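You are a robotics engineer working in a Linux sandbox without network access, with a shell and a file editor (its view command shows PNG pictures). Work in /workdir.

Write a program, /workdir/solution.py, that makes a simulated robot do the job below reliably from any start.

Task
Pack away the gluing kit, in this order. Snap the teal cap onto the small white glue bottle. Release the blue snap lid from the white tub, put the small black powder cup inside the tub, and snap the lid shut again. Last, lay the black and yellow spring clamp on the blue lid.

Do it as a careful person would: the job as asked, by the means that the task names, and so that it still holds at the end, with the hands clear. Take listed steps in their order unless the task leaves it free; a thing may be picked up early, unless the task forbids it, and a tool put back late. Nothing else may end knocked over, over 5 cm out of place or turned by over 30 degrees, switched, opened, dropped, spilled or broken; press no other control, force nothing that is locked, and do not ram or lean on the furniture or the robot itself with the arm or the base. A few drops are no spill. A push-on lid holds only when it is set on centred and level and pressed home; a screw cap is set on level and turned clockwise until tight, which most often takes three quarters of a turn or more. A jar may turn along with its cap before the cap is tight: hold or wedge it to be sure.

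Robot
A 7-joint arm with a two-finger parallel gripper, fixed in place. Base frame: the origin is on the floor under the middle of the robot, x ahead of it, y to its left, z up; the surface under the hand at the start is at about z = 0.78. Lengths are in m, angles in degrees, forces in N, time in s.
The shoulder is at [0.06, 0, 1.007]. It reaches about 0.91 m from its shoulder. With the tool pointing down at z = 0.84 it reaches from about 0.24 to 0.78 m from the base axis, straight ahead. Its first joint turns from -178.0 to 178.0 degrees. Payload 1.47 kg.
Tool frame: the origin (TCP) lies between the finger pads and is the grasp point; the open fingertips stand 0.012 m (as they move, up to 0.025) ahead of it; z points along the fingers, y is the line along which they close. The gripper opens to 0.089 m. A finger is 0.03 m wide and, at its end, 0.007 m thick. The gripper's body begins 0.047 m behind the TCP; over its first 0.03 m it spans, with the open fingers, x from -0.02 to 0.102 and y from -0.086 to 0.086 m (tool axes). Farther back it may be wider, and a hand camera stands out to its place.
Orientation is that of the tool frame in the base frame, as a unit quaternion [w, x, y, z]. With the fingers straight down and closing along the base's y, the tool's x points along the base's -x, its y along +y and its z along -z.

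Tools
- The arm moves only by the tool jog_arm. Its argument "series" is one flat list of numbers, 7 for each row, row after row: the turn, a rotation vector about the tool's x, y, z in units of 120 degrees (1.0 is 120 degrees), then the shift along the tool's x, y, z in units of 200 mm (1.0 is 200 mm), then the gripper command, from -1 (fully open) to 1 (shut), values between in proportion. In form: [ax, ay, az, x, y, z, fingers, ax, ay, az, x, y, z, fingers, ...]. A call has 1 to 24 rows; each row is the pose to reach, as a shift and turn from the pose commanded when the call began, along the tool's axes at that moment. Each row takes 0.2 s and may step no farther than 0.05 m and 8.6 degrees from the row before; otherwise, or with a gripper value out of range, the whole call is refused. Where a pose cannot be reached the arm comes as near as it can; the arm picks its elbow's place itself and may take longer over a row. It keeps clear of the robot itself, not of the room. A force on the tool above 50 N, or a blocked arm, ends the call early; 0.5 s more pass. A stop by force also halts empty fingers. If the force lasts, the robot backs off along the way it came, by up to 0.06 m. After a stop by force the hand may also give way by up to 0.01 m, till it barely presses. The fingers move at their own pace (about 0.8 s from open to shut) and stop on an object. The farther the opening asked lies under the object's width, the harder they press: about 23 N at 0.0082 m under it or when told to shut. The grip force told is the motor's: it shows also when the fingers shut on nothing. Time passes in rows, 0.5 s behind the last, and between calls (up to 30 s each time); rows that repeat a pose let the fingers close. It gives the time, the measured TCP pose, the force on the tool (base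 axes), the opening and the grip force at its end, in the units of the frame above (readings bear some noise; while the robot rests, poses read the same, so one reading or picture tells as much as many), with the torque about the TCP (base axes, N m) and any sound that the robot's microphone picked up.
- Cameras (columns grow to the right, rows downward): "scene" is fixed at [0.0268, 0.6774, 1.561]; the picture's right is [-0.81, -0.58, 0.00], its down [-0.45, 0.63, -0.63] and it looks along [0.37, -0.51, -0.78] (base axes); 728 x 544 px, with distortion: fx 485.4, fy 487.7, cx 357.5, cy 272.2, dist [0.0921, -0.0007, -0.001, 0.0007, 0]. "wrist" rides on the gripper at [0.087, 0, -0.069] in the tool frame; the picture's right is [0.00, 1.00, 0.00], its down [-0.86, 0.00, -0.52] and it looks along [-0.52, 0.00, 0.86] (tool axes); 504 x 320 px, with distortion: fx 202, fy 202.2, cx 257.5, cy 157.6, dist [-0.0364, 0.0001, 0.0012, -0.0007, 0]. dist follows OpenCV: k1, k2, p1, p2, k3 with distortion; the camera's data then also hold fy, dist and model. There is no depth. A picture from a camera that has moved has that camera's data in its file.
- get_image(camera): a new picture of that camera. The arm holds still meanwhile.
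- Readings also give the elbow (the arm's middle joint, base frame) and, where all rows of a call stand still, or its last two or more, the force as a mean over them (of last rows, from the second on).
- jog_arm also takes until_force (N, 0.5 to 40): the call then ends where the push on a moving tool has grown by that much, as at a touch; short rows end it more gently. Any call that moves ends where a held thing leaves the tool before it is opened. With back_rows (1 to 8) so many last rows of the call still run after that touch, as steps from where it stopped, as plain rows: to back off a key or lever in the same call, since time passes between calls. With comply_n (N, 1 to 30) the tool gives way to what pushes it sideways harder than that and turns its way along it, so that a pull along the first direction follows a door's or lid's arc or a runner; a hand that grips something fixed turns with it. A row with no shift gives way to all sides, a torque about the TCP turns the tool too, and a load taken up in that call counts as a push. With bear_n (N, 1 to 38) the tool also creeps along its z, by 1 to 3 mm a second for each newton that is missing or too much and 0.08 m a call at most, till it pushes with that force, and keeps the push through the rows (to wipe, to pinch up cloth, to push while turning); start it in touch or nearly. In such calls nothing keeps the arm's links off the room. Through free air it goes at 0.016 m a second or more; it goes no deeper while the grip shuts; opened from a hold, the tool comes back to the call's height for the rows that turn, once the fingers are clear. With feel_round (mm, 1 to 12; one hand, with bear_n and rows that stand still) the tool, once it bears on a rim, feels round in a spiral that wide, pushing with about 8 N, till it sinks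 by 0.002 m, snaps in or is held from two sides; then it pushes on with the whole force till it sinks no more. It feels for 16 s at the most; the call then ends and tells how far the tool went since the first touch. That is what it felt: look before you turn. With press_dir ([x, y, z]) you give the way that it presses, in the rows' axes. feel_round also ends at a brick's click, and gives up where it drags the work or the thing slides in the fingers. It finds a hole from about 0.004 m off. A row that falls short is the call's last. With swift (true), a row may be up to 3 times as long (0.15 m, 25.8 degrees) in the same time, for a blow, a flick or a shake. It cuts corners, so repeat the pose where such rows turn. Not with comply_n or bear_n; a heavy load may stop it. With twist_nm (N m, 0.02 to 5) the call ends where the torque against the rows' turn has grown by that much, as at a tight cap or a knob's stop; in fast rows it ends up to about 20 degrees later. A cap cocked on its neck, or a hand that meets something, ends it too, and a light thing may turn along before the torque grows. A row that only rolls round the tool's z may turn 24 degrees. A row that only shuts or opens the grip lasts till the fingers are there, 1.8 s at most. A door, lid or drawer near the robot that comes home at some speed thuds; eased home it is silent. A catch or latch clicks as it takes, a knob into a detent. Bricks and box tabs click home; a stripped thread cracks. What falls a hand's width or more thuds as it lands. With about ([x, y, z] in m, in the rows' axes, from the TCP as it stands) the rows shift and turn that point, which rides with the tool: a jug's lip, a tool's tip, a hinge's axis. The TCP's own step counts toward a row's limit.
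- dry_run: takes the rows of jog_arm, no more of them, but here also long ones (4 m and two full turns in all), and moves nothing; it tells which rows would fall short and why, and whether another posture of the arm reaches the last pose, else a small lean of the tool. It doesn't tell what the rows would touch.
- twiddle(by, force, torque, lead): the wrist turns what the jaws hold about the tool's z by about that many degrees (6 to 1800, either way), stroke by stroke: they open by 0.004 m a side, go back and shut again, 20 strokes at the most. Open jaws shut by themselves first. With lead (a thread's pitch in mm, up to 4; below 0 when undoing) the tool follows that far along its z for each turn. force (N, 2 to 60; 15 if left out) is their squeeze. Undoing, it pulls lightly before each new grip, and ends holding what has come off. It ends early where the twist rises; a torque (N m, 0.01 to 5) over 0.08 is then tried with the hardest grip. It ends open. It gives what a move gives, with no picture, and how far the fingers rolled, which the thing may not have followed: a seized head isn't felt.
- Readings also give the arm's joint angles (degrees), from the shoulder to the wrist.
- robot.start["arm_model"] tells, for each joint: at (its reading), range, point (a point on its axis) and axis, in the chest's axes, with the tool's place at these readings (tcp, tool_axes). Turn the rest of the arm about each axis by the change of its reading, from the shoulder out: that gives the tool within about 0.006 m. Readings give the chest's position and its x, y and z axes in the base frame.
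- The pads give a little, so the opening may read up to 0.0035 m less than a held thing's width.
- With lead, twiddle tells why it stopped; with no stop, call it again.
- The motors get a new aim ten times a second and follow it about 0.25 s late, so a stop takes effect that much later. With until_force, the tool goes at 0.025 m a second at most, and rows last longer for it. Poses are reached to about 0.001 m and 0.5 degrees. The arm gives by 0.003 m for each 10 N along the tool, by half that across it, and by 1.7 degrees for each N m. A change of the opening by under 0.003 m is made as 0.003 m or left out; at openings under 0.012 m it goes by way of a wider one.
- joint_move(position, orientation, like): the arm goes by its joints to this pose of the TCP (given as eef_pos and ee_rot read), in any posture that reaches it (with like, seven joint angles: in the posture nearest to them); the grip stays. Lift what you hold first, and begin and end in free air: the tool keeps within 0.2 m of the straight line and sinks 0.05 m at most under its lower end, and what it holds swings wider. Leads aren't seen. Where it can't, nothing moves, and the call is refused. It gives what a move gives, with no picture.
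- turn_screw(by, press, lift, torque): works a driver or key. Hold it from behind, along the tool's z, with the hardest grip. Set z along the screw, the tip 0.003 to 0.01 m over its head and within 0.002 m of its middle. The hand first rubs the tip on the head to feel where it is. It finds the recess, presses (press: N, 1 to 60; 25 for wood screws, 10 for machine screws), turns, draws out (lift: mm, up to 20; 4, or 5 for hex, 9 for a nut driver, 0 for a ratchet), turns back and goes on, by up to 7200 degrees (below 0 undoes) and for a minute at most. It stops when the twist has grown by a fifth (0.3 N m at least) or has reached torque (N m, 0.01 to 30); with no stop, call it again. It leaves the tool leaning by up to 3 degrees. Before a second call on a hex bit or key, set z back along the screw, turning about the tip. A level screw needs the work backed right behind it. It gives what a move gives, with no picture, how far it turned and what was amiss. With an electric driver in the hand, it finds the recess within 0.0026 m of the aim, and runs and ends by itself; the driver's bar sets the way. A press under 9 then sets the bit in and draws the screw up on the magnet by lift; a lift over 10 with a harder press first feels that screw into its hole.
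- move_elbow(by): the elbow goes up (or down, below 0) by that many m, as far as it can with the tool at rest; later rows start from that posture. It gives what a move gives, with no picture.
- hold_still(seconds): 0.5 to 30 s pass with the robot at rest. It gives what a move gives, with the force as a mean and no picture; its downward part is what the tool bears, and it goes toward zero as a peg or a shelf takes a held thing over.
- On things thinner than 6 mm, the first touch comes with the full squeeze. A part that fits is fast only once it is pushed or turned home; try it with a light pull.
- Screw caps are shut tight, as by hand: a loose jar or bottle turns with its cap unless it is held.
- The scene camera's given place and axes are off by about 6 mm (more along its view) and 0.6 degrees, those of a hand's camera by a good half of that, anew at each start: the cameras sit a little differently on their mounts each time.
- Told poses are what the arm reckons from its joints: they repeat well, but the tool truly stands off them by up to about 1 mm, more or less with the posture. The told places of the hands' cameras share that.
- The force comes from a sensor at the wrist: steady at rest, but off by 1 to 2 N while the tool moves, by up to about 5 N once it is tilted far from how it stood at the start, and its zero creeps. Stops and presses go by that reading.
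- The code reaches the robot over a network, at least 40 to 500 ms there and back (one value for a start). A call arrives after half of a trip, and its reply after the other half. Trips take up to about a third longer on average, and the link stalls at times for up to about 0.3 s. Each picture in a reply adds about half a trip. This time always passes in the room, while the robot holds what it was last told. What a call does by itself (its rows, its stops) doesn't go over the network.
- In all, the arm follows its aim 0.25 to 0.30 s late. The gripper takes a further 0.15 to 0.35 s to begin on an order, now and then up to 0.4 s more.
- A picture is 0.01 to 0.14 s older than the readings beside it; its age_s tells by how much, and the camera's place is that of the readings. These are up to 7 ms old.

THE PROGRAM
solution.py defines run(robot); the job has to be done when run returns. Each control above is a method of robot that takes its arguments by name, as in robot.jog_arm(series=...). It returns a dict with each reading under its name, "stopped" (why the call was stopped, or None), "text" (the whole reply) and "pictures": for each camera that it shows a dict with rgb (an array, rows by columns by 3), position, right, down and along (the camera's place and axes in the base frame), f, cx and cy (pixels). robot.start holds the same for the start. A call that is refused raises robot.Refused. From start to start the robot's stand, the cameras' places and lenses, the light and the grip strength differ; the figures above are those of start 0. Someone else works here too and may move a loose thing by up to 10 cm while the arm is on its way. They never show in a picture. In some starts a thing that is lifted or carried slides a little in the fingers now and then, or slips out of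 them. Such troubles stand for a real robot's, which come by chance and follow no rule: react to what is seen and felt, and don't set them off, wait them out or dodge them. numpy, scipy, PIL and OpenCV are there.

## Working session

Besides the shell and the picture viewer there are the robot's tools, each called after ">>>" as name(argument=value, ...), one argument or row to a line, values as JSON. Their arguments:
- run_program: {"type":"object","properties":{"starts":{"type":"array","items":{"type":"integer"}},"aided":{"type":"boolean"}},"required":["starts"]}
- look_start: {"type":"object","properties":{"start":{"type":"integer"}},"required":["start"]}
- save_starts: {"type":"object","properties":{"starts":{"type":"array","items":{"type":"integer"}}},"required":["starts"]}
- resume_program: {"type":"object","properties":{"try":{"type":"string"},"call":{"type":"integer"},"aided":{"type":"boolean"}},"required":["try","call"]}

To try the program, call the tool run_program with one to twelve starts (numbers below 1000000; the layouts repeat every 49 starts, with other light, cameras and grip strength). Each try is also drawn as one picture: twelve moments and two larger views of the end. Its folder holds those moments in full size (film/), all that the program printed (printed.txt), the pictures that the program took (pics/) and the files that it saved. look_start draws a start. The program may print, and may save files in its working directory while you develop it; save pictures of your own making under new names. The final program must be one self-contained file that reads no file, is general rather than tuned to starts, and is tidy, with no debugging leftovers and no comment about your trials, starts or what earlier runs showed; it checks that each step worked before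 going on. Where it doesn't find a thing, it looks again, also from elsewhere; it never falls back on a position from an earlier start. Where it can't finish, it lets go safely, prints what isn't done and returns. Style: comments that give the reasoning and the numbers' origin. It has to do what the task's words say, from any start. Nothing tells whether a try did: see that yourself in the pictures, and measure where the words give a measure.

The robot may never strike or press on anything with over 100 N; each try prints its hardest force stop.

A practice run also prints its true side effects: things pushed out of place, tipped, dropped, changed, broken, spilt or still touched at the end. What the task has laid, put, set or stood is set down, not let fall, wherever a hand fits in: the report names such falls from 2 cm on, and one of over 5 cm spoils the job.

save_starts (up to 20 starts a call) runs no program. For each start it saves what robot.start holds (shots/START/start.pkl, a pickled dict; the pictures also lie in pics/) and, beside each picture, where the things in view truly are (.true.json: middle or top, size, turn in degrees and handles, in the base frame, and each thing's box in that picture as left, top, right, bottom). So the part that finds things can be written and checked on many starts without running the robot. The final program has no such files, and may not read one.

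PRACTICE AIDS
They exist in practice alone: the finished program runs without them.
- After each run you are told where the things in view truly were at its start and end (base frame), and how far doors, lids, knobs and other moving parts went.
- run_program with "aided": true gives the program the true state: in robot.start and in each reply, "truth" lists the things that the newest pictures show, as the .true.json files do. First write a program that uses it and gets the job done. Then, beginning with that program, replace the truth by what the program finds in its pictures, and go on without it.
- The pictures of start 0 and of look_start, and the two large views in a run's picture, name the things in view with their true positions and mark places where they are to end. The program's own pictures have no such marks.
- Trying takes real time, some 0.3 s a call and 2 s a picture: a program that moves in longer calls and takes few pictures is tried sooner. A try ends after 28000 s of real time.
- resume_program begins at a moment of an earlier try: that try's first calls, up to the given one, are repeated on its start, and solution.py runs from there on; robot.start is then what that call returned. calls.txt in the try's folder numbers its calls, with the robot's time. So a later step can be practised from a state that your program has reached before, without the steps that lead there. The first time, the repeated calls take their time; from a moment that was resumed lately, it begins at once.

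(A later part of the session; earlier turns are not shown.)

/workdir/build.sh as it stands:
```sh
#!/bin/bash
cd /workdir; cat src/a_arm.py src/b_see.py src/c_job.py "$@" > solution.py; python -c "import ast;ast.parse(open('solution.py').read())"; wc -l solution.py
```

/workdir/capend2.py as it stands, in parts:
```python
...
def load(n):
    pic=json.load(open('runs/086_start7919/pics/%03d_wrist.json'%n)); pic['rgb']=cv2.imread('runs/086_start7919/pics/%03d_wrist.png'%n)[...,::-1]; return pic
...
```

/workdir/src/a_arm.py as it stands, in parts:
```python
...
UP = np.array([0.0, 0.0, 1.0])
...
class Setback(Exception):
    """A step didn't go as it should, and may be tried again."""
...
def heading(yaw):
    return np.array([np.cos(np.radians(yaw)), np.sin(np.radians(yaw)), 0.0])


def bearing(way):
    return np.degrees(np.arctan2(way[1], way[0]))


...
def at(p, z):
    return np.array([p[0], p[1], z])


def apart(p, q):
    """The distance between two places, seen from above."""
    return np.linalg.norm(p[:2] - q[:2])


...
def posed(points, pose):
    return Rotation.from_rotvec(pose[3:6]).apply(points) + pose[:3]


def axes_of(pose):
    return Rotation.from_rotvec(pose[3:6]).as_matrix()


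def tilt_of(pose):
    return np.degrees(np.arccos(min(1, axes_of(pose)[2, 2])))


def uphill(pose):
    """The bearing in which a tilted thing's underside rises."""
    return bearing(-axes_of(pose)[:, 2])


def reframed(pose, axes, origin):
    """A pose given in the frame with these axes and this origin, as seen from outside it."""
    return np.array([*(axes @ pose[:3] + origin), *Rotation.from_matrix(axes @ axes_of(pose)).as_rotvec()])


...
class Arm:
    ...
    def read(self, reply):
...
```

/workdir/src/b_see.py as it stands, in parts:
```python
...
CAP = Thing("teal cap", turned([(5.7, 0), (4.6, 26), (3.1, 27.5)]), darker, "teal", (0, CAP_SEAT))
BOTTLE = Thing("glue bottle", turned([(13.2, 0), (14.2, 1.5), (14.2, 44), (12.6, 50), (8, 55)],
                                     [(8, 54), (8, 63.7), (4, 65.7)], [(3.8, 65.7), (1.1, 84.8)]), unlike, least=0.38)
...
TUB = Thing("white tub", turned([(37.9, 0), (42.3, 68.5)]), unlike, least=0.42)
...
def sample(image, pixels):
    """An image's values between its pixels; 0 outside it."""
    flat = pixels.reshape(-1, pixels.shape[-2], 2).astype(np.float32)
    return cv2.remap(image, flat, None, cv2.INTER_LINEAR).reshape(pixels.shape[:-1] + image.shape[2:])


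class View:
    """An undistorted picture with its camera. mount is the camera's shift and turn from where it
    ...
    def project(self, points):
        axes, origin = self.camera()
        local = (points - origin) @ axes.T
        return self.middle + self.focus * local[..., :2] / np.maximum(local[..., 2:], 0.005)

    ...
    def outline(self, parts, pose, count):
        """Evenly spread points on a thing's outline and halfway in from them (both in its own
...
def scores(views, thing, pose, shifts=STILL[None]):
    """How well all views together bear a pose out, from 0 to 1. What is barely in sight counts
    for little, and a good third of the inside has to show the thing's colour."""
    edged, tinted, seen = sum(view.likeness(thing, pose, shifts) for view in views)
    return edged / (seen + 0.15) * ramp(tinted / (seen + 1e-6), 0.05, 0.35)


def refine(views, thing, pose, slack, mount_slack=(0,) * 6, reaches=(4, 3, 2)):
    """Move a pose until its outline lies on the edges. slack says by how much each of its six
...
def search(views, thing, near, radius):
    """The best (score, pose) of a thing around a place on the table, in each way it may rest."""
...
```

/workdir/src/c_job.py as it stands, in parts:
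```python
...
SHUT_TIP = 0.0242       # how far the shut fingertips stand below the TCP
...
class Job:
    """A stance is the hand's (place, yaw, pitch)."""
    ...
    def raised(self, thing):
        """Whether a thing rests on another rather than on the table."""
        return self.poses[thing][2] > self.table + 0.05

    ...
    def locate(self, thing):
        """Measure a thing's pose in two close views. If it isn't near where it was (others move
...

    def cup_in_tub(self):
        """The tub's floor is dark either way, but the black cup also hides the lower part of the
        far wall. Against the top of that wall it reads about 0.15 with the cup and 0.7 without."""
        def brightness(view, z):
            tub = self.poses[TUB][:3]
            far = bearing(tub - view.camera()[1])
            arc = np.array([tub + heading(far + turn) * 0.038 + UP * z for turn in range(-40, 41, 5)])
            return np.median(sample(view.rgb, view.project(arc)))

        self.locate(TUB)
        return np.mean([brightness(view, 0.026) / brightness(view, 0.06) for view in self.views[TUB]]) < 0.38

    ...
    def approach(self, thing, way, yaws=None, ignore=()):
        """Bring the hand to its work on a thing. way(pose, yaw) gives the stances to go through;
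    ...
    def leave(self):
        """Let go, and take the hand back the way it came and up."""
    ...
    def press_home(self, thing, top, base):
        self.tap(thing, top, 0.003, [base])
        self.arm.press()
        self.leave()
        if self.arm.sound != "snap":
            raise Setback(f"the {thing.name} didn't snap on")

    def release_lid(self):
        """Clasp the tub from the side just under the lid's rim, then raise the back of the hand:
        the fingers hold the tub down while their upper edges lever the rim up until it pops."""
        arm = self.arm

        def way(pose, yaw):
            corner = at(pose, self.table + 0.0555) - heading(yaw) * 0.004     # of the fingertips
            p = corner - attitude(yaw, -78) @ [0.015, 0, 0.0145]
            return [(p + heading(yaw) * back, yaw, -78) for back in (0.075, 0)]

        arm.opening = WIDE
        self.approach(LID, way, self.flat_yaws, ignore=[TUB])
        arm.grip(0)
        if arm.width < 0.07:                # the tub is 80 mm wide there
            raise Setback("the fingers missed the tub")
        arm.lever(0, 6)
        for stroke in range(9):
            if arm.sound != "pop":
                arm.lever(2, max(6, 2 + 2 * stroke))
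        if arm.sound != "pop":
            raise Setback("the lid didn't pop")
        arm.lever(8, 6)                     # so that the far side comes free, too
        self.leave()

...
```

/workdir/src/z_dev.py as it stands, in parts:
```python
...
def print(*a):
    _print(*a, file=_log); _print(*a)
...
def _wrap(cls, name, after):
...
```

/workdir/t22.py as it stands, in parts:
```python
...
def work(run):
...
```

```bash
cd /workdir && cat capend2.py; echo ------; cat capend.py; echo -----; cat src/z_dev.py; ls runs | tail -30; cat sum.sh last.sh
```

```text
import glob, json, sys, cv2, numpy as np, runpy
S=runpy.run_path('solution_085.py'); globals().update(S)
def misfit(views,thing,pose):
    miss=[]
    for view in views:
        points,normals,pixels=view.edges(thing,pose,2)
        miss.append(np.abs(((view.project(posed(points,pose))-pixels)*normals).sum(1)))
    return np.mean(np.minimum(np.concatenate(miss),1.5))
def rev_of(views,p):
    return refine(views,CAP,reframed(np.array([0,0,0.0275,np.pi,0,0]),axes_of(p),p[:3]),CAP.slack)
def load(n):
    pic=json.load(open('runs/086_start7919/pics/%03d_wrist.json'%n)); pic['rgb']=cv2.imread('runs/086_start7919/pics/%03d_wrist.png'%n)[...,::-1]; return pic
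for pair in ((63,65),(129,131),(171,173),(294,296),(298,300),(319,321),(323,325)):
    m=np.zeros(6); views=[View(load(n),m) for n in pair]
    if pair==(63,65):
        p=refine(views,CAP,upright([0.573,0.064,0.78]),(0,)*6,(0.004,)*3+(0.006,)*3,reaches=(8,4,2)); M=m.copy()
    m[:]=M
    s,p=search(views,CAP,np.array([0.573,0.064,0.78]),0.13); rev=rev_of(views,p)
    print(pair,'%.2f'%s,'tilt %.0f'%tilt_of(p),'up %.0f'%uphill(p),'reversed %.2f'%scores(views,CAP,rev)[0],'misfit %.2f %.2f'%(misfit(views,CAP,p),misfit(views,CAP,rev)))
n=0
for f in sorted(glob.glob('runs/*/views.json')):
    d=f[:-10]; V=json.load(open(f))
    for v,w in zip(V,V[1:]):
        t=v.get('T',{}).get('glue cap')
        if not t or v['tag']!='wrist' or v.get('held') or not any(v.get('mount',[0])): continue
        c=np.array(t['centre'])
        if not all(abs(x['p'][2]-0.94)<0.003 and 0.04<apart(np.array(x['p']),c)<0.075 and abs(x['width']-0.04)<0.003 for x in (v,w)) or c[2]>0.8: continue
        if t['tilt']<5 and n>25: continue
        views=[]; m=np.array(v['mount'])
        try:
            for x in (v,w):
                pic=dict(x['cam']); pic['rgb']=cv2.imread(d+x['name']+'.png')[...,::-1]; views.append(View(pic,m))
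        except TypeError: continue
        n+=t['tilt']<5
        s,p=search(views,CAP,at(c,0.78),0.02); rev=rev_of(views,p)
        print(d,v['name'],'true tilt',t['tilt'],'%.2f'%s,'tilt %.0f'%tilt_of(p),'reversed %.2f'%scores(views,CAP,rev)[0],'misfit %.2f %.2f'%(misfit(views,CAP,p),misfit(views,CAP,rev)))
------
import glob, json, sys, cv2, numpy as np, runpy
S=runpy.run_path('solution_085.py'); globals().update(S)
def ratio(view, pose):
    top=pose[:3]+UP*0.0275
    ring=lambda r: np.array([top+heading(a)*r for a in range(0,360,20)])
    inner,outer=(np.median(sample(view.rgb[...,1],view.project(ring(r))[None])) for r in (0.0015,0.02))
    return inner/outer
rs=[]
for f in sorted(glob.glob('runs/0[5-7]*/views.json')):
    d=f[:-10]; V=json.load(open(f))
    for v in V:
        t=v['T'].get('glue cap')
        if not t or v['tag']!='wrist' or v['held'] or t['tilt']>5 or not any(v['mount']): continue
        c=np.array(t['centre']); p=np.array(v['p'])
        if abs(p[2]-0.94)>0.003 or not 0.05<apart(p,c)<0.063 or abs(v['width']-0.04)>0.003 or c[2]>0.8: continue
        pic=dict(v['cam']); pic['rgb']=cv2.imread(d+v['name']+'.png')[...,::-1]
        view=View(pic,np.array(v['mount'])); pose=upright(c-UP*0.014)
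        rs.append((round(float(ratio(view,pose)),2),d,v['name']))
rs.sort(); print(len(rs),rs[:8],np.percentile([r[0] for r in rs],[5,50,95]))
# on its head
def load(n):
    pic=json.load(open('runs/086_start7919/pics/%03d_wrist.json'%n)); pic['rgb']=cv2.imread('runs/086_start7919/pics/%03d_wrist.png'%n)[...,::-1]; return pic
for pair in ((63,65),(129,131),(171,173),(213,215),(272,275),(298,300),(323,325)):
    m=np.zeros(6); views=[View(load(n),m) for n in pair]
    if pair==(63,65):
        s,p=search(views,CAP,np.array([0.573,0.064,0.78]),0.05)
        p=refine(views,CAP,upright([0.573,0.064,0.78]),(0,)*6,(0.004,)*3+(0.006,)*3,reaches=(8,4,2)); M=m.copy()
    m[:]=M
    s,p=search(views,CAP,np.array([0.573,0.064,0.78]),0.13)
    rev=reframed(np.array([0,0,0.0275,np.pi,0,0]),axes_of(p),p[:3]); rev=refine(views,CAP,rev,CAP.slack)
    print(pair,'%.2f'%s,np.round(p,3),'tilt %.0f'%tilt_of(p),'reversed %.2f'%scores(views,CAP,rev)[0],[round(float(ratio(v,p)),2) for v in views])
-----


# ===== development wrapper (not part of the final program) =====
import json, time as _time, sys as _sys
_log = open('log.txt', 'w', buffering=1)
_print = print; _calls = open('calls.log', 'w', buffering=1)
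_NAMES = {CAP: ('glue cap', .014), BOTTLE: ('instant glue bottle', .043), CUP: ('small powder cup', .016), TUB: ('soda tub', .035), LID: ('tub lid', .005), CLAMP: ('spring clamp', .012)}
_T, _V, _S = {}, [], dict(t=0, n=0, job=None)
def print(*a):
    _print(*a, file=_log); _print(*a)
def _note(*a): _print('%6.1f #%d' % (_S['t'], _S['n']), *a, file=_log)
def _true(thing):
    n, h = _NAMES[thing]
    if n not in _T: return None
    t = _T[n]; p = np.array(t['centre']) - UP * h
    if thing is CLAMP: p = p - heading(t['yaw'] + 90) * .022
    return p
def _err(thing, pose):
    p = _true(thing)
    if p is None or pose is None: return ''
    return 'err %s tilt %s' % (np.round((pose[:3] - p) * 1e3, 1), _T[_NAMES[thing][0]]['tilt'])
class _Robot:
    def __init__(s, r): s.r = r; s.start = r.start; s.Refused = r.Refused; s.see(r.start)
    def see(s, r):
        _S['t'] = r.get('time_s', _S['t'])
        for t in r.get('truth') or []:
            if 'yaw' in t and 'size' in t: _T[t['name']] = {k: t[k] for k in ('centre', 'yaw', 'tilt')}
    def __getattr__(s, name):
        def call(**k):
            _S['n'] += 1
            r = getattr(s.r, name)(**k); s.see(r)
            _print('#%d %.1f' % (_S['n'], _S['t']), name, len(k.get('series', [])) // 7, {a: b for a, b in k.items() if a in ('until_force', 'bear_n')}, r.get('eef_pos'), 'F', r.get('wrist_force'), 'w', r.get('grip_width'), (r.get('stopped') or '')[:60], file=_calls)
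            h = [x for x in r['text'].split('\n') if x.startswith('heard') or 'left the tool' in x]
            if h: _note('SOUND', h, r.get('stopped'))
            if name == 'dry_run' and 'fall short' in r['text']: _note('dry', r['text'][:200].replace('\n', ' '))
            if name == 'get_image':
                p = r['pictures'][k['camera']]; a = _S['job'].arm; nm = 'v%03d' % len(_V)
                cv2.imwrite(nm + '.png', p['rgb'][..., ::-1])
                _V.append(dict(name=nm, tag=k['camera'], cam={k: np.array(v).tolist() for k, v in p.items() if k != 'rgb'}, p=a.p.tolist(), R=a.axes.tolist(), width=a.width, yaw=a.yaw, pitch=a.pitch, T=dict(_T), mount=_S['job'].mount.tolist(), held=_S['job'].held and _S['job'].held.name))
                json.dump(_V, open('views.json', 'w'))
            return r
        return call
_search = search
def search(views, thing, near, radius):
    t = _time.process_time(); s, p = _search(views, thing, near, radius)
    _note('  search', thing.name, 'v%d' % (len(_V) - 1), 'score %.2f' % s, None if p is None else np.round(p, 3), _err(thing, p), '%.1fs' % (_time.process_time() - t))
    return s, p
def _wrap(cls, name, after):
    f = getattr(cls, name)
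    def g(self, *a, **k):
        try: r = f(self, *a, **k)
        except Exception as e:
            _note('  !', name, repr(e)[:150], _hand(_S['job']) if _S['job'] else ''); raise
        m = after(self, a, r)
        if m is not None: _note(name, m)
        return r
    setattr(cls, name, g)
def _hand(j): a = j.arm; return 'p %s yaw %.0f(%.0f) pitch %.1f w %.4f f %.0f' % (np.round(a.p - UP * j.table, 4), a.yaw, a.yaw - azimuth(a.p), a.pitch, a.width, a.squeeze)
_wrap(Job, 'approach', lambda j, a, r: '%s %s | %s' % (a[0].name, _err(a[0], j.poses[a[0]]), _hand(j)))
_wrap(Job, 'touch', lambda j, a, r: '%s off %.1f mm' % (a[2], (j.arm.p[2] - a[0]) * 1e3))
_wrap(Job, 'check_grip', lambda j, a, r: '%s seat %s pitch %.1f %s' % (j.held.name, np.round(j.seat[:3] * 1e3, 1), j.level_pitch(), _err(j.held, reframed(j.seat, j.arm.axes, j.arm.p))))
_wrap(Job, 'find_kit', lambda j, a, r: 'table %.4f mount %s %s marks %d' % (j.table, np.round(j.mount[:3] * 1e3, 1), np.round(np.degrees(j.mount[3:]), 2), len(j.marks)))
_wrap(Job, 'parking_stance', lambda j, a, r: str(r))
_wrap(Job, 'cup_in_tub', lambda j, a, r: str(r))
_wrap(Job, 'leave', lambda j, a, r: ' '.join('%s %s t%s' % (n[-3:], t['centre'], t['tilt']) for n, t in _T.items() if n in [x[0] for x in _NAMES.values()]))
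def _peek(s, a, r):
    if not _T or len(a[0]) < 19: return None
    s.robot.get_image(camera='wrist'); return '%s F %s lid %s' % (_hand(_S['job']), s.force, _T['tub lid'])
_wrap(Arm, 'bear_down', _peek)
_wrap(Arm, 'feel', lambda s, a, r: '%s at %.4f' % (r, s.p[2] - _S['job'].table - SHUT_TIP) if _sys._getframe(2).f_code.co_name == 'right_lid' else None)
_wrap(Arm, 'grip', lambda s, a, r: '%s -> w %.4f f %.1f' % (a[0], s.width, s.squeeze))
_refine = refine
def refine(views, thing, pose, slack, *a, **k):
    p = _refine(views, thing, pose, slack, *a, **k)
    if thing is LID and tuple(slack) == (0.004, 0.004, 0, 0, 0, 0):
        j = _S['job']; t = _true(LID)
        _note('  depth %.1f' % (apart(p, j.arm.p) * 1e3), '' if t is None else 'true %.1f rel %.1f' % (apart(t, j.arm.p) * 1e3, (j.arm.yaw - _T['tub lid']['yaw'] + 11.25) % 22.5 - 11.25))
    return p
_like = View.likeness
def _likeness(self, thing, pose, shifts):
    r = _like(self, thing, pose, shifts)
    if _sys._getframe(1).f_code.co_name == 'confirms': f = r[0] / (r[2] + .15); _note('  confirm', thing.name, 'edged %.2f seen %.2f rel %.2f' % (r[0, 0] / max(r[2, 0], 1e-6), r[2, 0], f[0] / max(f.max(), 1e-6)), _err(thing, pose))
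    return r
View.likeness = _likeness
_init = Job.__init__
def _new(self, robot): _S['job'] = self; _init(self, robot)
Job.__init__ = _new
_run = run
def run(robot):
    _run(_Robot(robot)); _note('END cpu %.0f' % _time.process_time(), 'pictures', len(_V))
079_start108
080_start108
081_start108
082_start108
083_start108
084_start108
085_start116
085_start117
085_start118
085_start119
085_start120
085_start121
085_start122
085_start123
085_start124
085_start125
085_start126
085_start127
086_start141421
086_start15013
086_start2207
086_start223607
086_start33331
086_start378204
086_start466921
086_start577215
086_start64007
086_start693147
086_start7919
086_start866025
#!/bin/bash
# short summary of the logs of a run number
for d in /workdir/runs/$1_*; do echo "== $(basename $d) $(tail -1 $d/log.txt)"; grep -E "^Setback|Not done|Traceback|left the tool|^The gl" $d/log.txt | cut -c1-130 | uniq -c; done
#!/bin/bash
d=$(ls -d /workdir/runs/* | tail -${1:-1} | head -1); cat $d/log.txt 2>/dev/null || cat $d/printed.txt
```

```bash
cd /workdir && python - <<'E'
p='src/c_job.py'; s=open(p).read()
s=s.replace('''    def cup_in_tub(self):
''','''    def cap_on_head(self):
        """A cap that fell may stand on its head, with nearly the same outline. Against the table
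        around it, its dark hollow then reads about 0.15 in green, where its top would read 0.75."""
        def green(view, radius):
            ring = np.array([heading(turn) * radius + UP * 0.0275 for turn in range(0, 360, 20)])
            return np.median(sample(view.rgb[..., 1], view.project(self.poses[CAP][:3] + ring)))

        self.locate(CAP)
        if self.raised(CAP) or tilt_of(self.poses[CAP]) > 60:
            return False
        return np.mean([green(view, 0.0015) / green(view, 0.02) for view in self.views[CAP]]) < 0.4

    def cup_in_tub(self):
''')
s=s.replace('''    def release_lid(self):
''','''    def tip_cap_over(self):
        """Nudge it onto its side with the shut fingertips, 20 mm up, toward the middle of the work."""
        def way(pose, yaw):
            return [(at(pose, self.table + height + SHUT_TIP) - heading(yaw) * back, yaw, 0)
                    for height, back in ((0.05, 0.03), (0.02, 0.03), (0.02, 0.008))]

        def yaws(pose):
            return [bearing(self.poses[TUB] - pose) + turn for turn in (0, -40, 40, -80, 80)]

        self.arm.opening = 0
        self.approach(CAP, way, yaws)
        self.leave()

    def release_lid(self):
''')
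s=s.replace('''        if self.arm.sound != "snap":
            self.locate(BOTTLE)
''','''        if self.arm.sound != "snap":
            if self.tries and self.cap_on_head():
                self.tip_cap_over()
                if self.cap_on_head():
                    raise Setback("the teal cap stands on its head")
            self.locate(BOTTLE)
''')
open(p,'w').write(s)
E
cat src/t_resume108.py; sed -n 90,104p runs/086_start7919/calls.txt; cat runs/086_start7919/printed.txt
```

```text
def run(robot):
    robot = _Robot(robot)
    job = Job(robot); arm = job.arm
    job.table = 0.7801
    job.middle = azimuth(np.array([0.474, 0.262]))
    job.poses = {TUB: upright([0.471, 0.262, job.table]), BOTTLE: upright([0.714, 0.134, job.table]), CUP: upright([0.471, 0.262, job.table + 0.009]),
                 CAP: upright([0.714, 0.134, job.table + CAP_SEAT]), CLAMP: upright([0.32 - 0.0156, 0.531 - 0.0156, job.table], -45), LID: upright([0.470, 0.262, 0.846])}
    job.ground = cv2.convexHull(np.float32([[0.72, 0.13], [0.64, 0.06], [0.43, 0.26], [0.3, 0.55], [0.6, 0.39]]))
    job.mount[:] = [0.0038, 0.0002, -0.0019, *np.radians([0.27, -0.15, 0.18])]
    arm.sound = 'pop'; arm.opening = 0.083
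    job.held, job.hold, job.seat, job.home = LID, BY_CHORD, arm.in_hand(job.poses[LID]), (arm.p, arm.yaw, 0)
    job.way_out = arm.opening, arm.p
    first = [True]
    def step():
        if first[0]:
            first[0] = False
            job.leave()
        job.shut_tub()
    job.clear_hand, clear = (lambda: None if first[0] else clear()), job.clear_hand
    print(job.attempt(step), job.attempt(job.lay_clamp), job.attempt(job.withdraw))
90 143.9 s jog_arm
91 144.0 s get_image
92 145.8 s jog_arm
93 145.9 s get_image
94 147.7 s jog_arm
95 147.8 s get_image
96 149.5 s jog_arm
97 149.7 s get_image
98 151.4 s jog_arm
99 151.7 s get_image
100 155.6 s jog_arm
101 162.0 s jog_arm
102 162.2 s get_image
103 163.7 s jog_arm
104 163.9 s get_image
Setback: the held thing slipped out of the fingers
Setback: the held thing slipped out of the fingers
Setback: the hand met something on its way
Setback: the hand met something on its way
Setback: the hand met something on its way
Setback: the held thing slipped out of the fingers
Setback: the held thing slipped out of the fingers
The gluing kit is packed away.
```

```bash
cd /workdir && cat > src/t_head.py <<'E'

_cb = Job.cap_bottle
def _cap(self):
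    if not self.tries: raise Setback('test: begin as after a slip')
    _cb(self)
Job.cap_bottle = _cap
_wrap(Job, 'cap_on_head', lambda j, a, r: '%s %s' % (r, np.round(j.poses[CAP], 3)))
E
./build.sh src/z_dev.py src/t_head.py
```

```text
1347 solution.py
```

>>> resume_program(
  try="086_start7919",
  call=100,
  aided=true,
)

```text
start 7919: the program ran to its end; ended at 643 s after 300 calls; force stops 0; side effects: none; picture: runs/087_start7919/film.png
truly, at the start (base frame, m): instant glue bottle middle [0.643, 0.134, 0.823], turned -45.0 degrees; soda tub middle [0.403, 0.262, 0.815], turned -45.0 degrees; small powder cup middle [0.509, 0.368, 0.796], turned -45.0 degrees; spring clamp middle [0.25, 0.531, 0.792], turned -45.0 degrees; tub lid middle [0.403, 0.262, 0.848], turned -45.0 degrees; pipe lamp body middle [0.459, 0.543, 0.836], turned -69.0 degrees; marked pipe middle [0.24, 0.707, 0.848], turned -45.0 degrees
truly, at the end (base frame, m): instant glue bottle middle [0.643, 0.135, 0.823], turned -45.0 degrees; soda tub middle [0.4, 0.259, 0.815], turned -46.0 degrees; spring clamp middle [0.415, 0.243, 0.865], turned -134.0 degrees; tub lid middle [0.4, 0.259, 0.848], turned -25.0 degrees; pipe lamp body middle [0.459, 0.543, 0.836], turned -69.0 degrees; glue cap middle [0.643, 0.135, 0.86], turned -64.0 degrees
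Setback: test: begin as after a slip
The gluing kit is packed away.
```

```bash
cd /workdir && sed -n 1,70p runs/087_start7919/log.txt | cut -c1-220
```

```text
 155.6 #1   search blue lid v0 score 0.80 [ 0.4    0.261  0.846  0.002 -0.002  0.   ] err [-3.  -0.9  2.6] tilt 0 1.9s
 176.6 #17   search blue lid v7 score 0.86 [0.403 0.262 0.839 0.009 0.01  0.   ] err [-0.2  0.2 -3.5] tilt 0 4.0s
 194.4 #23   search blue lid v9 score 0.87 [0.402 0.26  0.841 0.006 0.009 0.   ] err [-1.1 -1.9 -2. ] tilt 0 0.7s
 199.7 #27   confirm blue lid edged 0.92 seen 0.77 rel 1.00 err [-1.  -2.  -1.9] tilt 0
 201.1 #28 approach blue lid err [-1.  -2.  -1.9] tilt 0 | p [0.4013 0.2596 0.1291] yaw 225(188) pitch -0.0 w 0.0000 f 23
 206.5 #30 touch the top of the blue lid off 0.1 mm
 208.2 #31 leave tle [0.643, 0.134, 0.823] t0 tub [0.404, 0.262, 0.815] t0 cup [0.509, 0.368, 0.796] t0 amp [0.25, 0.531, 0.792] t2 lid [0.404, 0.262, 0.848] t0 cap [0.477, 0.08, 0.794] t180
 230.1 #43   search teal cap v14 score 0.79 [0.477 0.08  0.78  0.    0.    0.   ] err [0.  0.5 0.1] tilt 180 4.0s
 230.1 #43   search glue bottle v14 score 0.55 [0.644 0.134 0.78  0.    0.    0.   ] err [1.  0.4 0.1] tilt 0 1.6s
 230.1 #43   search powder cup v14 score 0.86 [0.509 0.368 0.78  0.    0.    0.   ] err [-0.2  0.3  0.1] tilt 0 1.4s
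 230.1 #43   search spring clamp v14 score 0.68 [ 0.235  0.515  0.78   0.     0.    -0.784] err [ 0.5 -0.1  0.1] tilt 2 0.5s
 230.1 #43 find_kit table 0.7801 mount [-1.4 -1.5 -3. ] [ 0.21 -0.18  0.02] marks 2640
Setback: test: begin as after a slip
 247.2 #48   search teal cap v16 score 0.67 [0.476 0.081 0.78  0.    0.    0.   ] err [-0.9  0.9  0.1] tilt 180 0.7s
 247.2 #48 cap_on_head True [0.476 0.081 0.78  0.    0.    0.   ]
 251.5 #52   search teal cap v18 score 0.67 [0.476 0.081 0.78  0.    0.    0.   ] err [-0.8  0.7  0.1] tilt 180 0.7s
 261.0 #57   confirm teal cap edged 0.00 seen 0.00 rel 0.00 err [-0.9  0.7  0.1] tilt 180
 267.4 #62   search teal cap v21 score 0.68 [0.476 0.08  0.78  0.    0.    0.   ] err [-0.8  0.5  0.1] tilt 180 0.7s
 275.8 #66   confirm teal cap edged 0.00 seen 0.00 rel 0.00 err [-0.9  0.5  0.1] tilt 180
 281.6 #69 approach teal cap err [ 10.1 -19.5   8.1] tilt 91 | p [0.4792 0.0729 0.0446] yaw 112(102) pitch 0.3 w 0.0000 f 23
 285.4 #71 leave tle [0.643, 0.134, 0.823] t0 tub [0.404, 0.262, 0.815] t0 cup [0.509, 0.368, 0.796] t0 amp [0.25, 0.531, 0.792] t2 lid [0.404, 0.262, 0.848] t0 cap [0.466, 0.1, 0.786] t91
 290.2 #75   search teal cap v24 score 0.74 [0.459 0.113 0.786 1.391 0.803 0.   ] err [-7.2 12.8 13.6] tilt 91 6.5s
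 300.4 #79   search teal cap v26 score 0.73 [0.459 0.113 0.786 1.391 0.803 0.   ] err [-7.3 12.8 13.6] tilt 91 6.5s
 300.4 #79 cap_on_head False [0.459 0.113 0.786 1.391 0.803 0.   ]
 310.6 #83   search glue bottle v28 score 0.79 [0.643 0.135 0.78  0.    0.    0.   ] err [0.4 0.7 0.1] tilt 0 0.3s
 314.4 #87   search teal cap v30 score 0.74 [0.459 0.113 0.786 1.391 0.803 0.   ] err [-7.2 12.8 13.6] tilt 91 6.2s
 328.9 #91   confirm teal cap edged 0.85 seen 1.00 rel 1.00 err [-7.1 12.8 13.6] tilt 91
 333.0 #93 approach teal cap err [-7.1 12.8 13.6] tilt 91 | p [0.4681 0.0972 0.0251] yaw 120(107) pitch -0.6 w 0.0400 f 0
 336.0 #95 grip 0 -> w 0.0133 f 28.2
 338.5 #97 check_grip teal cap seat [-18.4   0.2  19.7] pitch -92.6 err [-7.1 12.9 13.2] tilt 91
 341.8 #99 check_grip teal cap seat [-18.4   0.2  19.7] pitch -92.6 err [-14.   -3.2  13.2] tilt 92
 344.5 #101 check_grip teal cap seat [-18.4   0.2  19.7] pitch -92.6 err [-14.   -3.   13.2] tilt 92
 344.5 #101   search glue bottle v34 score 0.75 [0.644 0.135 0.78  0.    0.    0.   ] err [0.6 0.7 0.1] tilt 0 0.2s
 351.8 #105 check_grip teal cap seat [-18.4   0.2  19.7] pitch -92.6 err [ 0.1 -1.2 -0.8] tilt 1
 351.8 #105   confirm glue bottle edged 0.80 seen 0.16 rel 1.00 err [0.6 0.7 0.1] tilt 0
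 355.1 #107 approach glue bottle err [0.6 0.7 0.1] tilt 0 | p [0.6421 0.155  0.0918] yaw 93(78) pitch -92.8 w 0.0133 f 28
 358.4 #109 touch the teal cap off -0.8 mm
 361.2 #111 grip 0.04 -> w 0.0400 f 0.0
 362.9 #112 leave tle [0.642, 0.135, 0.823] t0 tub [0.404, 0.262, 0.815] t0 cup [0.509, 0.368, 0.796] t0 amp [0.25, 0.531, 0.792] t2 lid [0.404, 0.262, 0.848] t0 cap [0.642, 0.135, 0.861] t0
 369.1 #116   search teal cap v37 score 0.77 [0.642 0.136 0.847 0.    0.    0.   ] err [-0.3  0.9  0.1] tilt 0 0.6s
 373.9 #120   confirm teal cap edged 0.87 seen 0.63 rel 1.00 err [-0.3  1.   0.1] tilt 0
 375.2 #121 approach teal cap err [-0.3  1.   0.1] tilt 0 | p [0.6419 0.1356 0.1352] yaw 158(145) pitch -0.1 w 0.0000 f 22
 379.4 #123 touch the top of the teal cap off -0.4 mm
 391.2 #130 SOUND ['heard: snap'] None
 395.1 #132 leave tle [0.643, 0.135, 0.823] t0 tub [0.404, 0.262, 0.815] t0 cup [0.509, 0.368, 0.796] t0 amp [0.25, 0.531, 0.792] t2 lid [0.404, 0.262, 0.848] t0 cap [0.643, 0.135, 0.86] t0
 399.4 #136   search blue lid v40 score 0.87 [0.403 0.262 0.843 0.008 0.006 0.   ] err [-0.6  0.5  0.1] tilt 0 0.6s
 411.8 #142   confirm blue lid edged 0.89 seen 1.00 rel 1.00 err [-0.6  0.5 -0.1] tilt 0
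 417.8 #144 approach blue lid err [-0.6  0.5 -0.1] tilt 0 | p [0.4073 0.2504 0.0436] yaw 287(252) pitch -78.0 w 0.0888 f 0
 421.2 #146 grip 0 -> w 0.0784 f 27.1
 428.6 #151 SOUND ['heard: pop'] None
 435.4 #154 grip 0.089 -> w 0.0888 f 0.0
 440.6 #156 leave tle [0.643, 0.135, 0.823] t0 tub [0.404, 0.264, 0.815] t0 cup [0.509, 0.368, 0.796] t0 amp [0.25, 0.531, 0.792] t2 lid [0.404, 0.263, 0.849] t0 cap [0.643, 0.135, 0.86] t0
 445.9 #160   search blue lid v43 score 0.87 [ 0.404  0.264  0.844 -0.001  0.015  0.   ] err [-0.5  0.7 -0.2] tilt 0 0.6s
 451.1 #164   confirm blue lid edged 0.90 seen 1.00 rel 1.00 err [-0.5  0.7 -0.1] tilt 0
 457.3 #167 approach blue lid err [ 0.5  0.7 -0.1] tilt 0 | p [0.4202 0.2798 0.0758] yaw 225(187) pitch -0.0 w 0.0888 f 0
 460.4 #169 grip 0.083 -> w 0.0888 f 14.6
 460.4 #170   depth 23.7 true 24.3 rel 2.1
 462.1 #172 check_grip blue lid seat [-23.7  -0.9  12.3] pitch -0.7 err [-0.1  0.6 -0.8] tilt 0
 462.1 #173 parking_stance (array([0.46933399, 0.14541557, 0.80770001]), np.float64(180.0), np.float64(-0.6655201828540033))
 472.9 #177 touch the blue lid off 0.2 mm
 475.6 #179 grip 0.089 -> w 0.0888 f 0.1
 481.9 #183 grip 0.083 -> w 0.0828 f 0.0
 481.9 #183 leave tle [0.643, 0.135, 0.823] t0 tub [0.403, 0.263, 0.815] t0 cup [0.509, 0.368, 0.796] t0 amp [0.25, 0.531, 0.792] t2 lid [0.446, 0.146, 0.785] t0 cap [0.643, 0.135, 0.86] t0
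 485.5 #187   search white tub v48 score 0.87 [0.403 0.263 0.78  0.    0.    0.   ] err [0.2 0.3 0.1] tilt 0 0.2s
 485.5 #187 cup_in_tub False
 489.1 #191   search powder cup v50 score 0.76 [0.508 0.369 0.78  0.    0.    0.   ] err [-0.5  0.6  0.1] tilt 0 0.2s
 494.7 #195   confirm powder cup edged 0.76 seen 0.80 rel 1.00 err [-0.3  0.6  0.1] tilt 0
 499.2 #197 approach powder cup err [-0.3  0.6  0.1] tilt 0 | p [0.5088 0.3685 0.0446] yaw 225(186) pitch -0.2 w 0.0216 f 0
 502.0 #199 grip 0.036 -> w 0.0352 f 0.1
 504.1 #201 check_grip powder cup seat [-0.2 -0.3 44.7] pitch -0.2 err [-0.5  0.7 -0.7] tilt 1
```

View /workdir/runs/087_start7919/film.png

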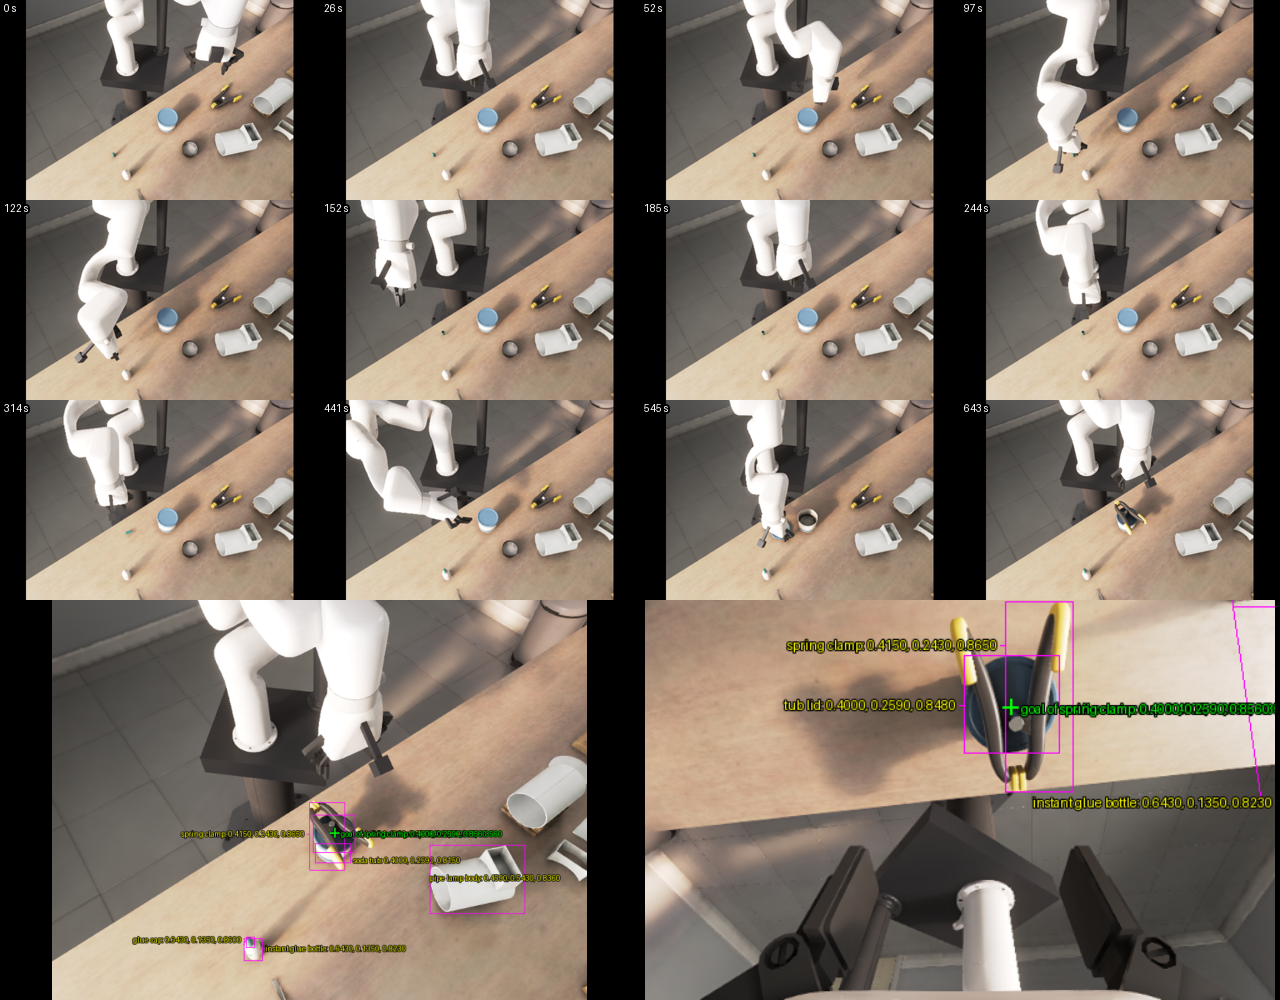

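```bash
cd /workdir && python - <<'E'
p='src/c_job.py'; s=open(p).read()
s=s.replace("((0.05, 0.03), (0.02, 0.03), (0.02, 0.008))]","((0.05, 0), (0.05, 0.03), (0.02, 0.03), (0.02, 0.008))]")
open(p,'w').write(s)
E
./build.sh src/z_dev.py src/t_head.py
```

```text
1347 solution.py
```

>>> resume_program(
  try="086_start7919",
  call=100,
  aided=false,
)

```text
start 7919: the program ran to its end; ended at 627 s after 294 calls; force stops 0; side effects: none; picture: runs/088_start7919/film.png
truly, at the start (base frame, m): instant glue bottle middle [0.643, 0.134, 0.823], turned -45.0 degrees; soda tub middle [0.403, 0.262, 0.815], turned -45.0 degrees; small powder cup middle [0.509, 0.368, 0.796], turned -45.0 degrees; spring clamp middle [0.25, 0.531, 0.792], turned -45.0 degrees; tub lid middle [0.403, 0.262, 0.848], turned -45.0 degrees; pipe lamp body middle [0.459, 0.543, 0.836], turned -69.0 degrees; marked pipe middle [0.24, 0.707, 0.848], turned -45.0 degrees
truly, at the end (base frame, m): instant glue bottle middle [0.643, 0.136, 0.823], turned -44.0 degrees; soda tub middle [0.399, 0.261, 0.815], turned -45.0 degrees; spring clamp middle [0.414, 0.244, 0.865], turned -135.0 degrees; tub lid middle [0.399, 0.261, 0.848], turned -23.0 degrees; pipe lamp body middle [0.459, 0.543, 0.836], turned -69.0 degrees; glue cap middle [0.643, 0.136, 0.86], turned -20.0 degrees
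Setback: test: begin as after a slip
The gluing kit is packed away.
```

```bash
cd /workdir && sed -n 13,34p runs/088_start7919/log.txt | cut -c1-200; ./build.sh; awk 'length>120' solution.py; python -m pyflakes solution.py 2>&1 | head; cp solution.py solution_089.py; cp -r src src_bak_089
```

```text
Setback: test: begin as after a slip
 244.5 #49   search teal cap v16 score 0.65 [0.476 0.08  0.78  0.    0.    0.   ]  0.6s
 244.5 #49 cap_on_head True [0.476 0.08  0.78  0.    0.    0.   ]
 248.0 #53   search teal cap v18 score 0.65 [0.476 0.08  0.78  0.    0.    0.   ]  0.6s
 257.4 #58   confirm teal cap edged 0.70 seen 0.78 rel 0.90 
 265.9 #62 approach teal cap  | p [0.4798 0.0731 0.0444] yaw 112(102) pitch -0.2 w 0.0000 f 23
 269.2 #64 leave 
 273.8 #68   search teal cap v21 score 0.74 [ 0.467  0.091  0.786 -1.135 -1.135  0.   ]  5.9s
 273.8 #68 cap_on_head False [ 0.467  0.091  0.786 -1.135 -1.135  0.   ]
 284.2 #72   search glue bottle v23 score 0.78 [0.643 0.134 0.78  0.    0.    0.   ]  0.2s
 289.0 #76   search teal cap v25 score 0.71 [0.449 0.11  0.786 1.135 1.135 0.   ]  6.0s
 299.8 #81   search teal cap v27 score 0.72 [0.449 0.11  0.786 1.135 1.135 0.   ]  5.9s
 313.6 #85   confirm teal cap edged 0.86 seen 1.00 rel 1.00 
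 318.9 #88 approach teal cap  | p [0.4614 0.0964 0.0254] yaw 135(122) pitch -0.0 w 0.0400 f 0
 321.7 #90 grip 0 -> w 0.0133 f 27.9
 324.1 #92 check_grip teal cap seat [-18.   -0.4  19.9] pitch -92.0 
 327.1 #94 check_grip teal cap seat [-18.   -0.4  19.9] pitch -92.0 
 329.6 #96 check_grip teal cap seat [-18.   -0.4  19.9] pitch -92.0 
 329.6 #96   search glue bottle v31 score 0.75 [0.643 0.134 0.78  0.    0.    0.   ]  0.2s
 337.7 #101 check_grip teal cap seat [-18.   -0.4  19.9] pitch -92.0 
 337.7 #101   confirm glue bottle edged 0.78 seen 0.14 rel 1.00 
 340.9 #103 approach glue bottle  | p [0.642  0.1551 0.092 ] yaw 93(78) pitch -92.1 w 0.0133 f 28
1250 solution.py
python3.13: No module named pyflakes
```

```bash
cd /workdir && cat > capend3.py <<'E'
import glob, json, sys, cv2, numpy as np, runpy
S=runpy.run_path('solution_089.py'); globals().update(S)
def rev_of(views,p):
    return refine(views,CAP,reframed(np.array([0,0,0.0275,np.pi,0,0]),axes_of(p),p[:3]),CAP.slack)
def lying(p): return np.array([*p[:2],0.7856,*heading(bearing(axes_of(p)[:,2])+90)*np.radians(92)])
crops=[]
for d,pairs,true in (('runs/088_start7919/',((20,21),(24,25),(26,27)),135+180),('runs/087_start7919/',((23,24),(25,26),(29,30)),120+180)):
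    V=json.load(open(d+'views.json'))
    for pair in pairs:
        views=[]; m=np.array(V[pair[0]]['mount'])
        for n in pair:
            x=V[n]; pic=dict(x['cam']); pic['rgb']=cv2.imread(d+x['name']+'.png')[...,::-1]; views.append(View(pic,m))
        s,p=search(views,CAP,np.array([0.476,0.08,0.78]),0.13)
        top=posed([0,0,0.0275],p); r=np.array([*top[:2],p[2],*(-p[3:5]),0]); r=refine(views,CAP,r,CAP.slack)
        print(d,pair,'%.3f'%s,'axis %.0f'%(bearing(axes_of(p)[:,2])%360),'true',true,'reversed %.3f'%scores(views,CAP,r)[0], np.round(p,4), np.round(r,4))
        for v in views:
            c=v.project(posed([0,0,0.014],p)).round().astype(int)
            im=np.clip(v.rgb,0,255).astype(np.uint8)[...,::-1]
            im=cv2.copyMakeBorder(im,40,40,40,40,0)[c[1]+40-25:c[1]+40+25,c[0]+40-25:c[0]+40+25]
            crops.append(cv2.resize(im,(300,300),interpolation=cv2.INTER_CUBIC))
cv2.imwrite('/tmp/ends.png',np.vstack([np.hstack(crops[i:i+4]) for i in range(0,12,4)]))
E
python capend3.py
```

```text
runs/088_start7919/ (20, 21) 0.727 axis 135 true 315 reversed 0.710 [ 0.4674  0.0909  0.7855 -1.1354 -1.1354  0.    ] [0.4487 0.1098 0.7855 1.1354 1.1354 0.    ]
runs/088_start7919/ (24, 25) 0.706 axis 135 true 315 reversed 0.699 [ 0.4673  0.0908  0.7855 -1.1354 -1.1354  0.    ] [0.4485 0.1099 0.7855 1.1354 1.1354 0.    ]
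runs/088_start7919/ (26, 27) 0.718 axis 315 true 315 reversed 0.681 [0.4489 0.1095 0.7855 1.1354 1.1354 0.    ] [ 0.467   0.0912  0.7855 -1.1354 -1.1354  0.    ]
runs/087_start7919/ (23, 24) 0.735 axis 300 true 300 reversed 0.670 [0.4587 0.1128 0.7855 1.3906 0.8029 0.    ] [ 0.4717  0.0901  0.7855 -1.3906 -0.8029  0.    ]
runs/087_start7919/ (25, 26) 0.733 axis 300 true 300 reversed 0.697 [0.4587 0.1127 0.7855 1.3906 0.8029 0.    ] [ 0.4719  0.0899  0.7855 -1.3906 -0.8029  0.    ]
runs/087_start7919/ (29, 30) 0.741 axis 300 true 300 reversed 0.701 [0.4588 0.1128 0.7855 1.3906 0.8029 0.    ] [ 0.472   0.0899  0.7855 -1.3906 -0.8029  0.    ]
```

View /tmp/ends.png

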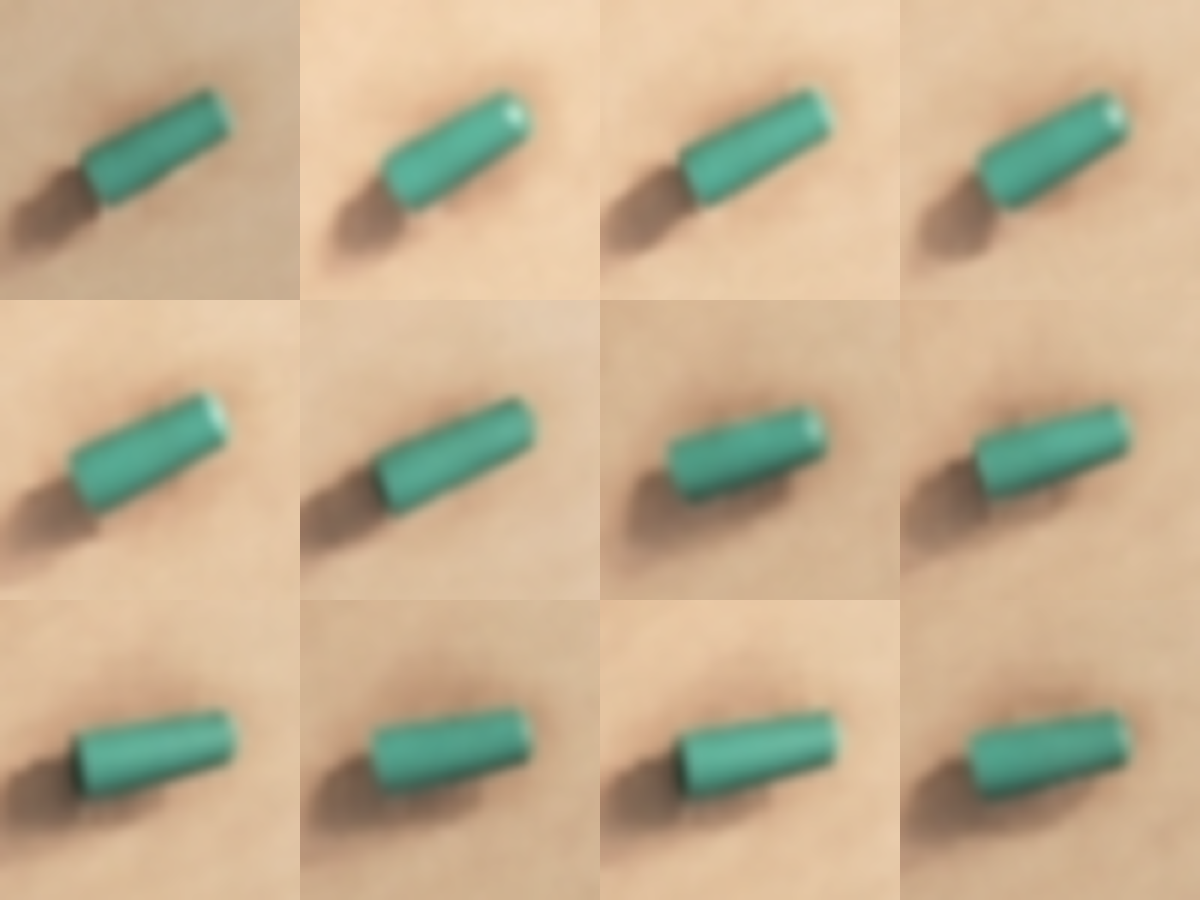

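```bash
cd /workdir && cat > capend4.py <<'E'
import glob, json, sys, cv2, numpy as np, runpy
S=runpy.run_path('solution_089.py'); globals().update(S)
def breadth(views,pose,z):
    across=heading(uphill(pose)+90)
    strip=np.array([posed([0,0,z+dz],pose)+across*y for dz in np.arange(-0.003,0.0031,0.001) for y in np.arange(-0.01,0.0101,0.0005)])
    return np.array([sample(v.colour['teal'],v.project(strip)).mean()*20.5 for v in views])
def report(tag,views,near,true=None):
    s,p=search(views,CAP,near,0.13 if true is None or true[1] else 0.02)
    if p is None or tilt_of(p)<60: print(tag,'not lying',s); return
    a,b=breadth(views,p,0.006),breadth(views,p,0.021)
    print(tag,'%.2f'%s,'axis %.0f'%(bearing(axes_of(p)[:,2])%360),true and true[0],'mouth',a.round(1),'head',b.round(1),'diff',(a-b).round(1))
for d,pairs,true in (('runs/088_start7919/',((20,21),(24,25),(26,27)),135+180),('runs/087_start7919/',((23,24),(25,26),(29,30)),120+180)):
    V=json.load(open(d+'views.json'))
    for pair in pairs:
        views=[]; m=np.array(V[pair[0]]['mount'])
        for n in pair:
            x=V[n]; pic=dict(x['cam']); pic['rgb']=cv2.imread(d+x['name']+'.png')[...,::-1]; views.append(View(pic,m))
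        report(d+str(pair),views,np.array([0.476,0.08,0.78]),(true,1))
def load(n):
    pic=json.load(open('runs/086_start7919/pics/%03d_wrist.json'%n)); pic['rgb']=cv2.imread('runs/086_start7919/pics/%03d_wrist.png'%n)[...,::-1]; return pic
for pair in ((294,296),(298,300),(319,321),(323,325)):
    m=np.array([-1.4e-3,-1.5e-3,-3e-3,*np.radians([0.21,-0.18,0.02])]); report(str(pair),[View(load(n),m) for n in pair],np.array([0.573,0.064,0.78]))
for f in sorted(glob.glob('runs/0[0-7]*/views.json')):
    d=f[:-10]; V=json.load(open(f))
    for v,w in zip(V,V[1:]):
        t=v.get('T',{}).get('glue cap')
        if not t or v['tag']!='wrist' or v.get('held') or not any(v.get('mount',[0])) or not 60<t['tilt']<120: continue
        c=np.array(t['centre'])
        if not all(abs(x['p'][2]-0.94)<0.003 and 0.03<apart(np.array(x['p']),c)<0.1 for x in (v,w)) or c[2]>0.8: continue
        views=[]; m=np.array(v['mount'])
        try:
            for x in (v,w):
                pic=dict(x['cam']); pic['rgb']=cv2.imread(d+x['name']+'.png')[...,::-1]; views.append(View(pic,m))
        except TypeError: continue
        report(d+v['name'],views,at(c,0.78),('?',0))
E
python capend4.py
```

```text
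runs/088_start7919/(20, 21) 0.73 axis 135 315 mouth [10.1  9.7] head [11.4 11.1] diff [-1.3 -1.4]
runs/088_start7919/(24, 25) 0.71 axis 135 315 mouth [10.   9.8] head [11.5 11.3] diff [-1.5 -1.5]
runs/088_start7919/(26, 27) 0.72 axis 315 315 mouth [11.  11.4] head [ 9.6 10. ] diff [1.4 1.3]
runs/087_start7919/(23, 24) 0.73 axis 300 300 mouth [11.2 11.6] head [9.7 9.9] diff [1.5 1.7]
runs/087_start7919/(25, 26) 0.73 axis 300 300 mouth [11.8 11.4] head [9.8 9.7] diff [2.  1.7]
runs/087_start7919/(29, 30) 0.74 axis 300 300 mouth [11.8 11.5] head [9.9 9.6] diff [1.9 2. ]
(294, 296) 0.76 axis 330 None mouth [11.3 10.5] head [9.5 9.2] diff [1.8 1.3]
(298, 300) 0.73 axis 330 None mouth [10.9 11.4] head [9.5 9.6] diff [1.5 1.8]
(319, 321) 0.60 axis 255 None mouth [ 8.8 11. ] head [7.  8.4] diff [1.8 2.6]
(323, 325) 0.63 axis 255 None mouth [11.7  9.7] head [9.4 7.3] diff [2.3 2.3]
runs/039_start11/v022 0.69 axis 270 ? mouth [13.4 13.2] head [11.4 11.4] diff [2.  1.7]
runs/039_start11/v028 0.65 axis 270 ? mouth [13.4 13.1] head [11.2 11.3] diff [2.1 1.8]
runs/039_start11/v036 0.64 axis 360 ? mouth [5.4 6.5] head [8.7 9.5] diff [-3.3 -3. ]
runs/039_start11/v042 0.69 axis 15 ? mouth [13.  13.7] head [11.1 11.8] diff [1.8 1.9]
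runs/039_start11/v048 0.67 axis 15 ? mouth [13.1 13.8] head [11.2 11.8] diff [1.9 2. ]
runs/039_start11/v054 0.66 axis 15 ? mouth [12.9 13.8] head [11.1 11.7] diff [1.8 2.2]
runs/039_start11/v060 0.66 axis 15 ? mouth [13.2 13.8] head [11.1 11.8] diff [2.2 2. ]
runs/039_start11/v066 0.67 axis 15 ? mouth [13.2 13.7] head [11.  11.9] diff [2.2 1.8]
runs/044_start11/v003 0.67 axis 270 ? mouth [13.4 13.2] head [11.4 11.3] diff [2.  1.9]
runs/044_start11/v010 0.68 axis 270 ? mouth [13.3 13.1] head [11.2 11.2] diff [2.1 1.9]
```

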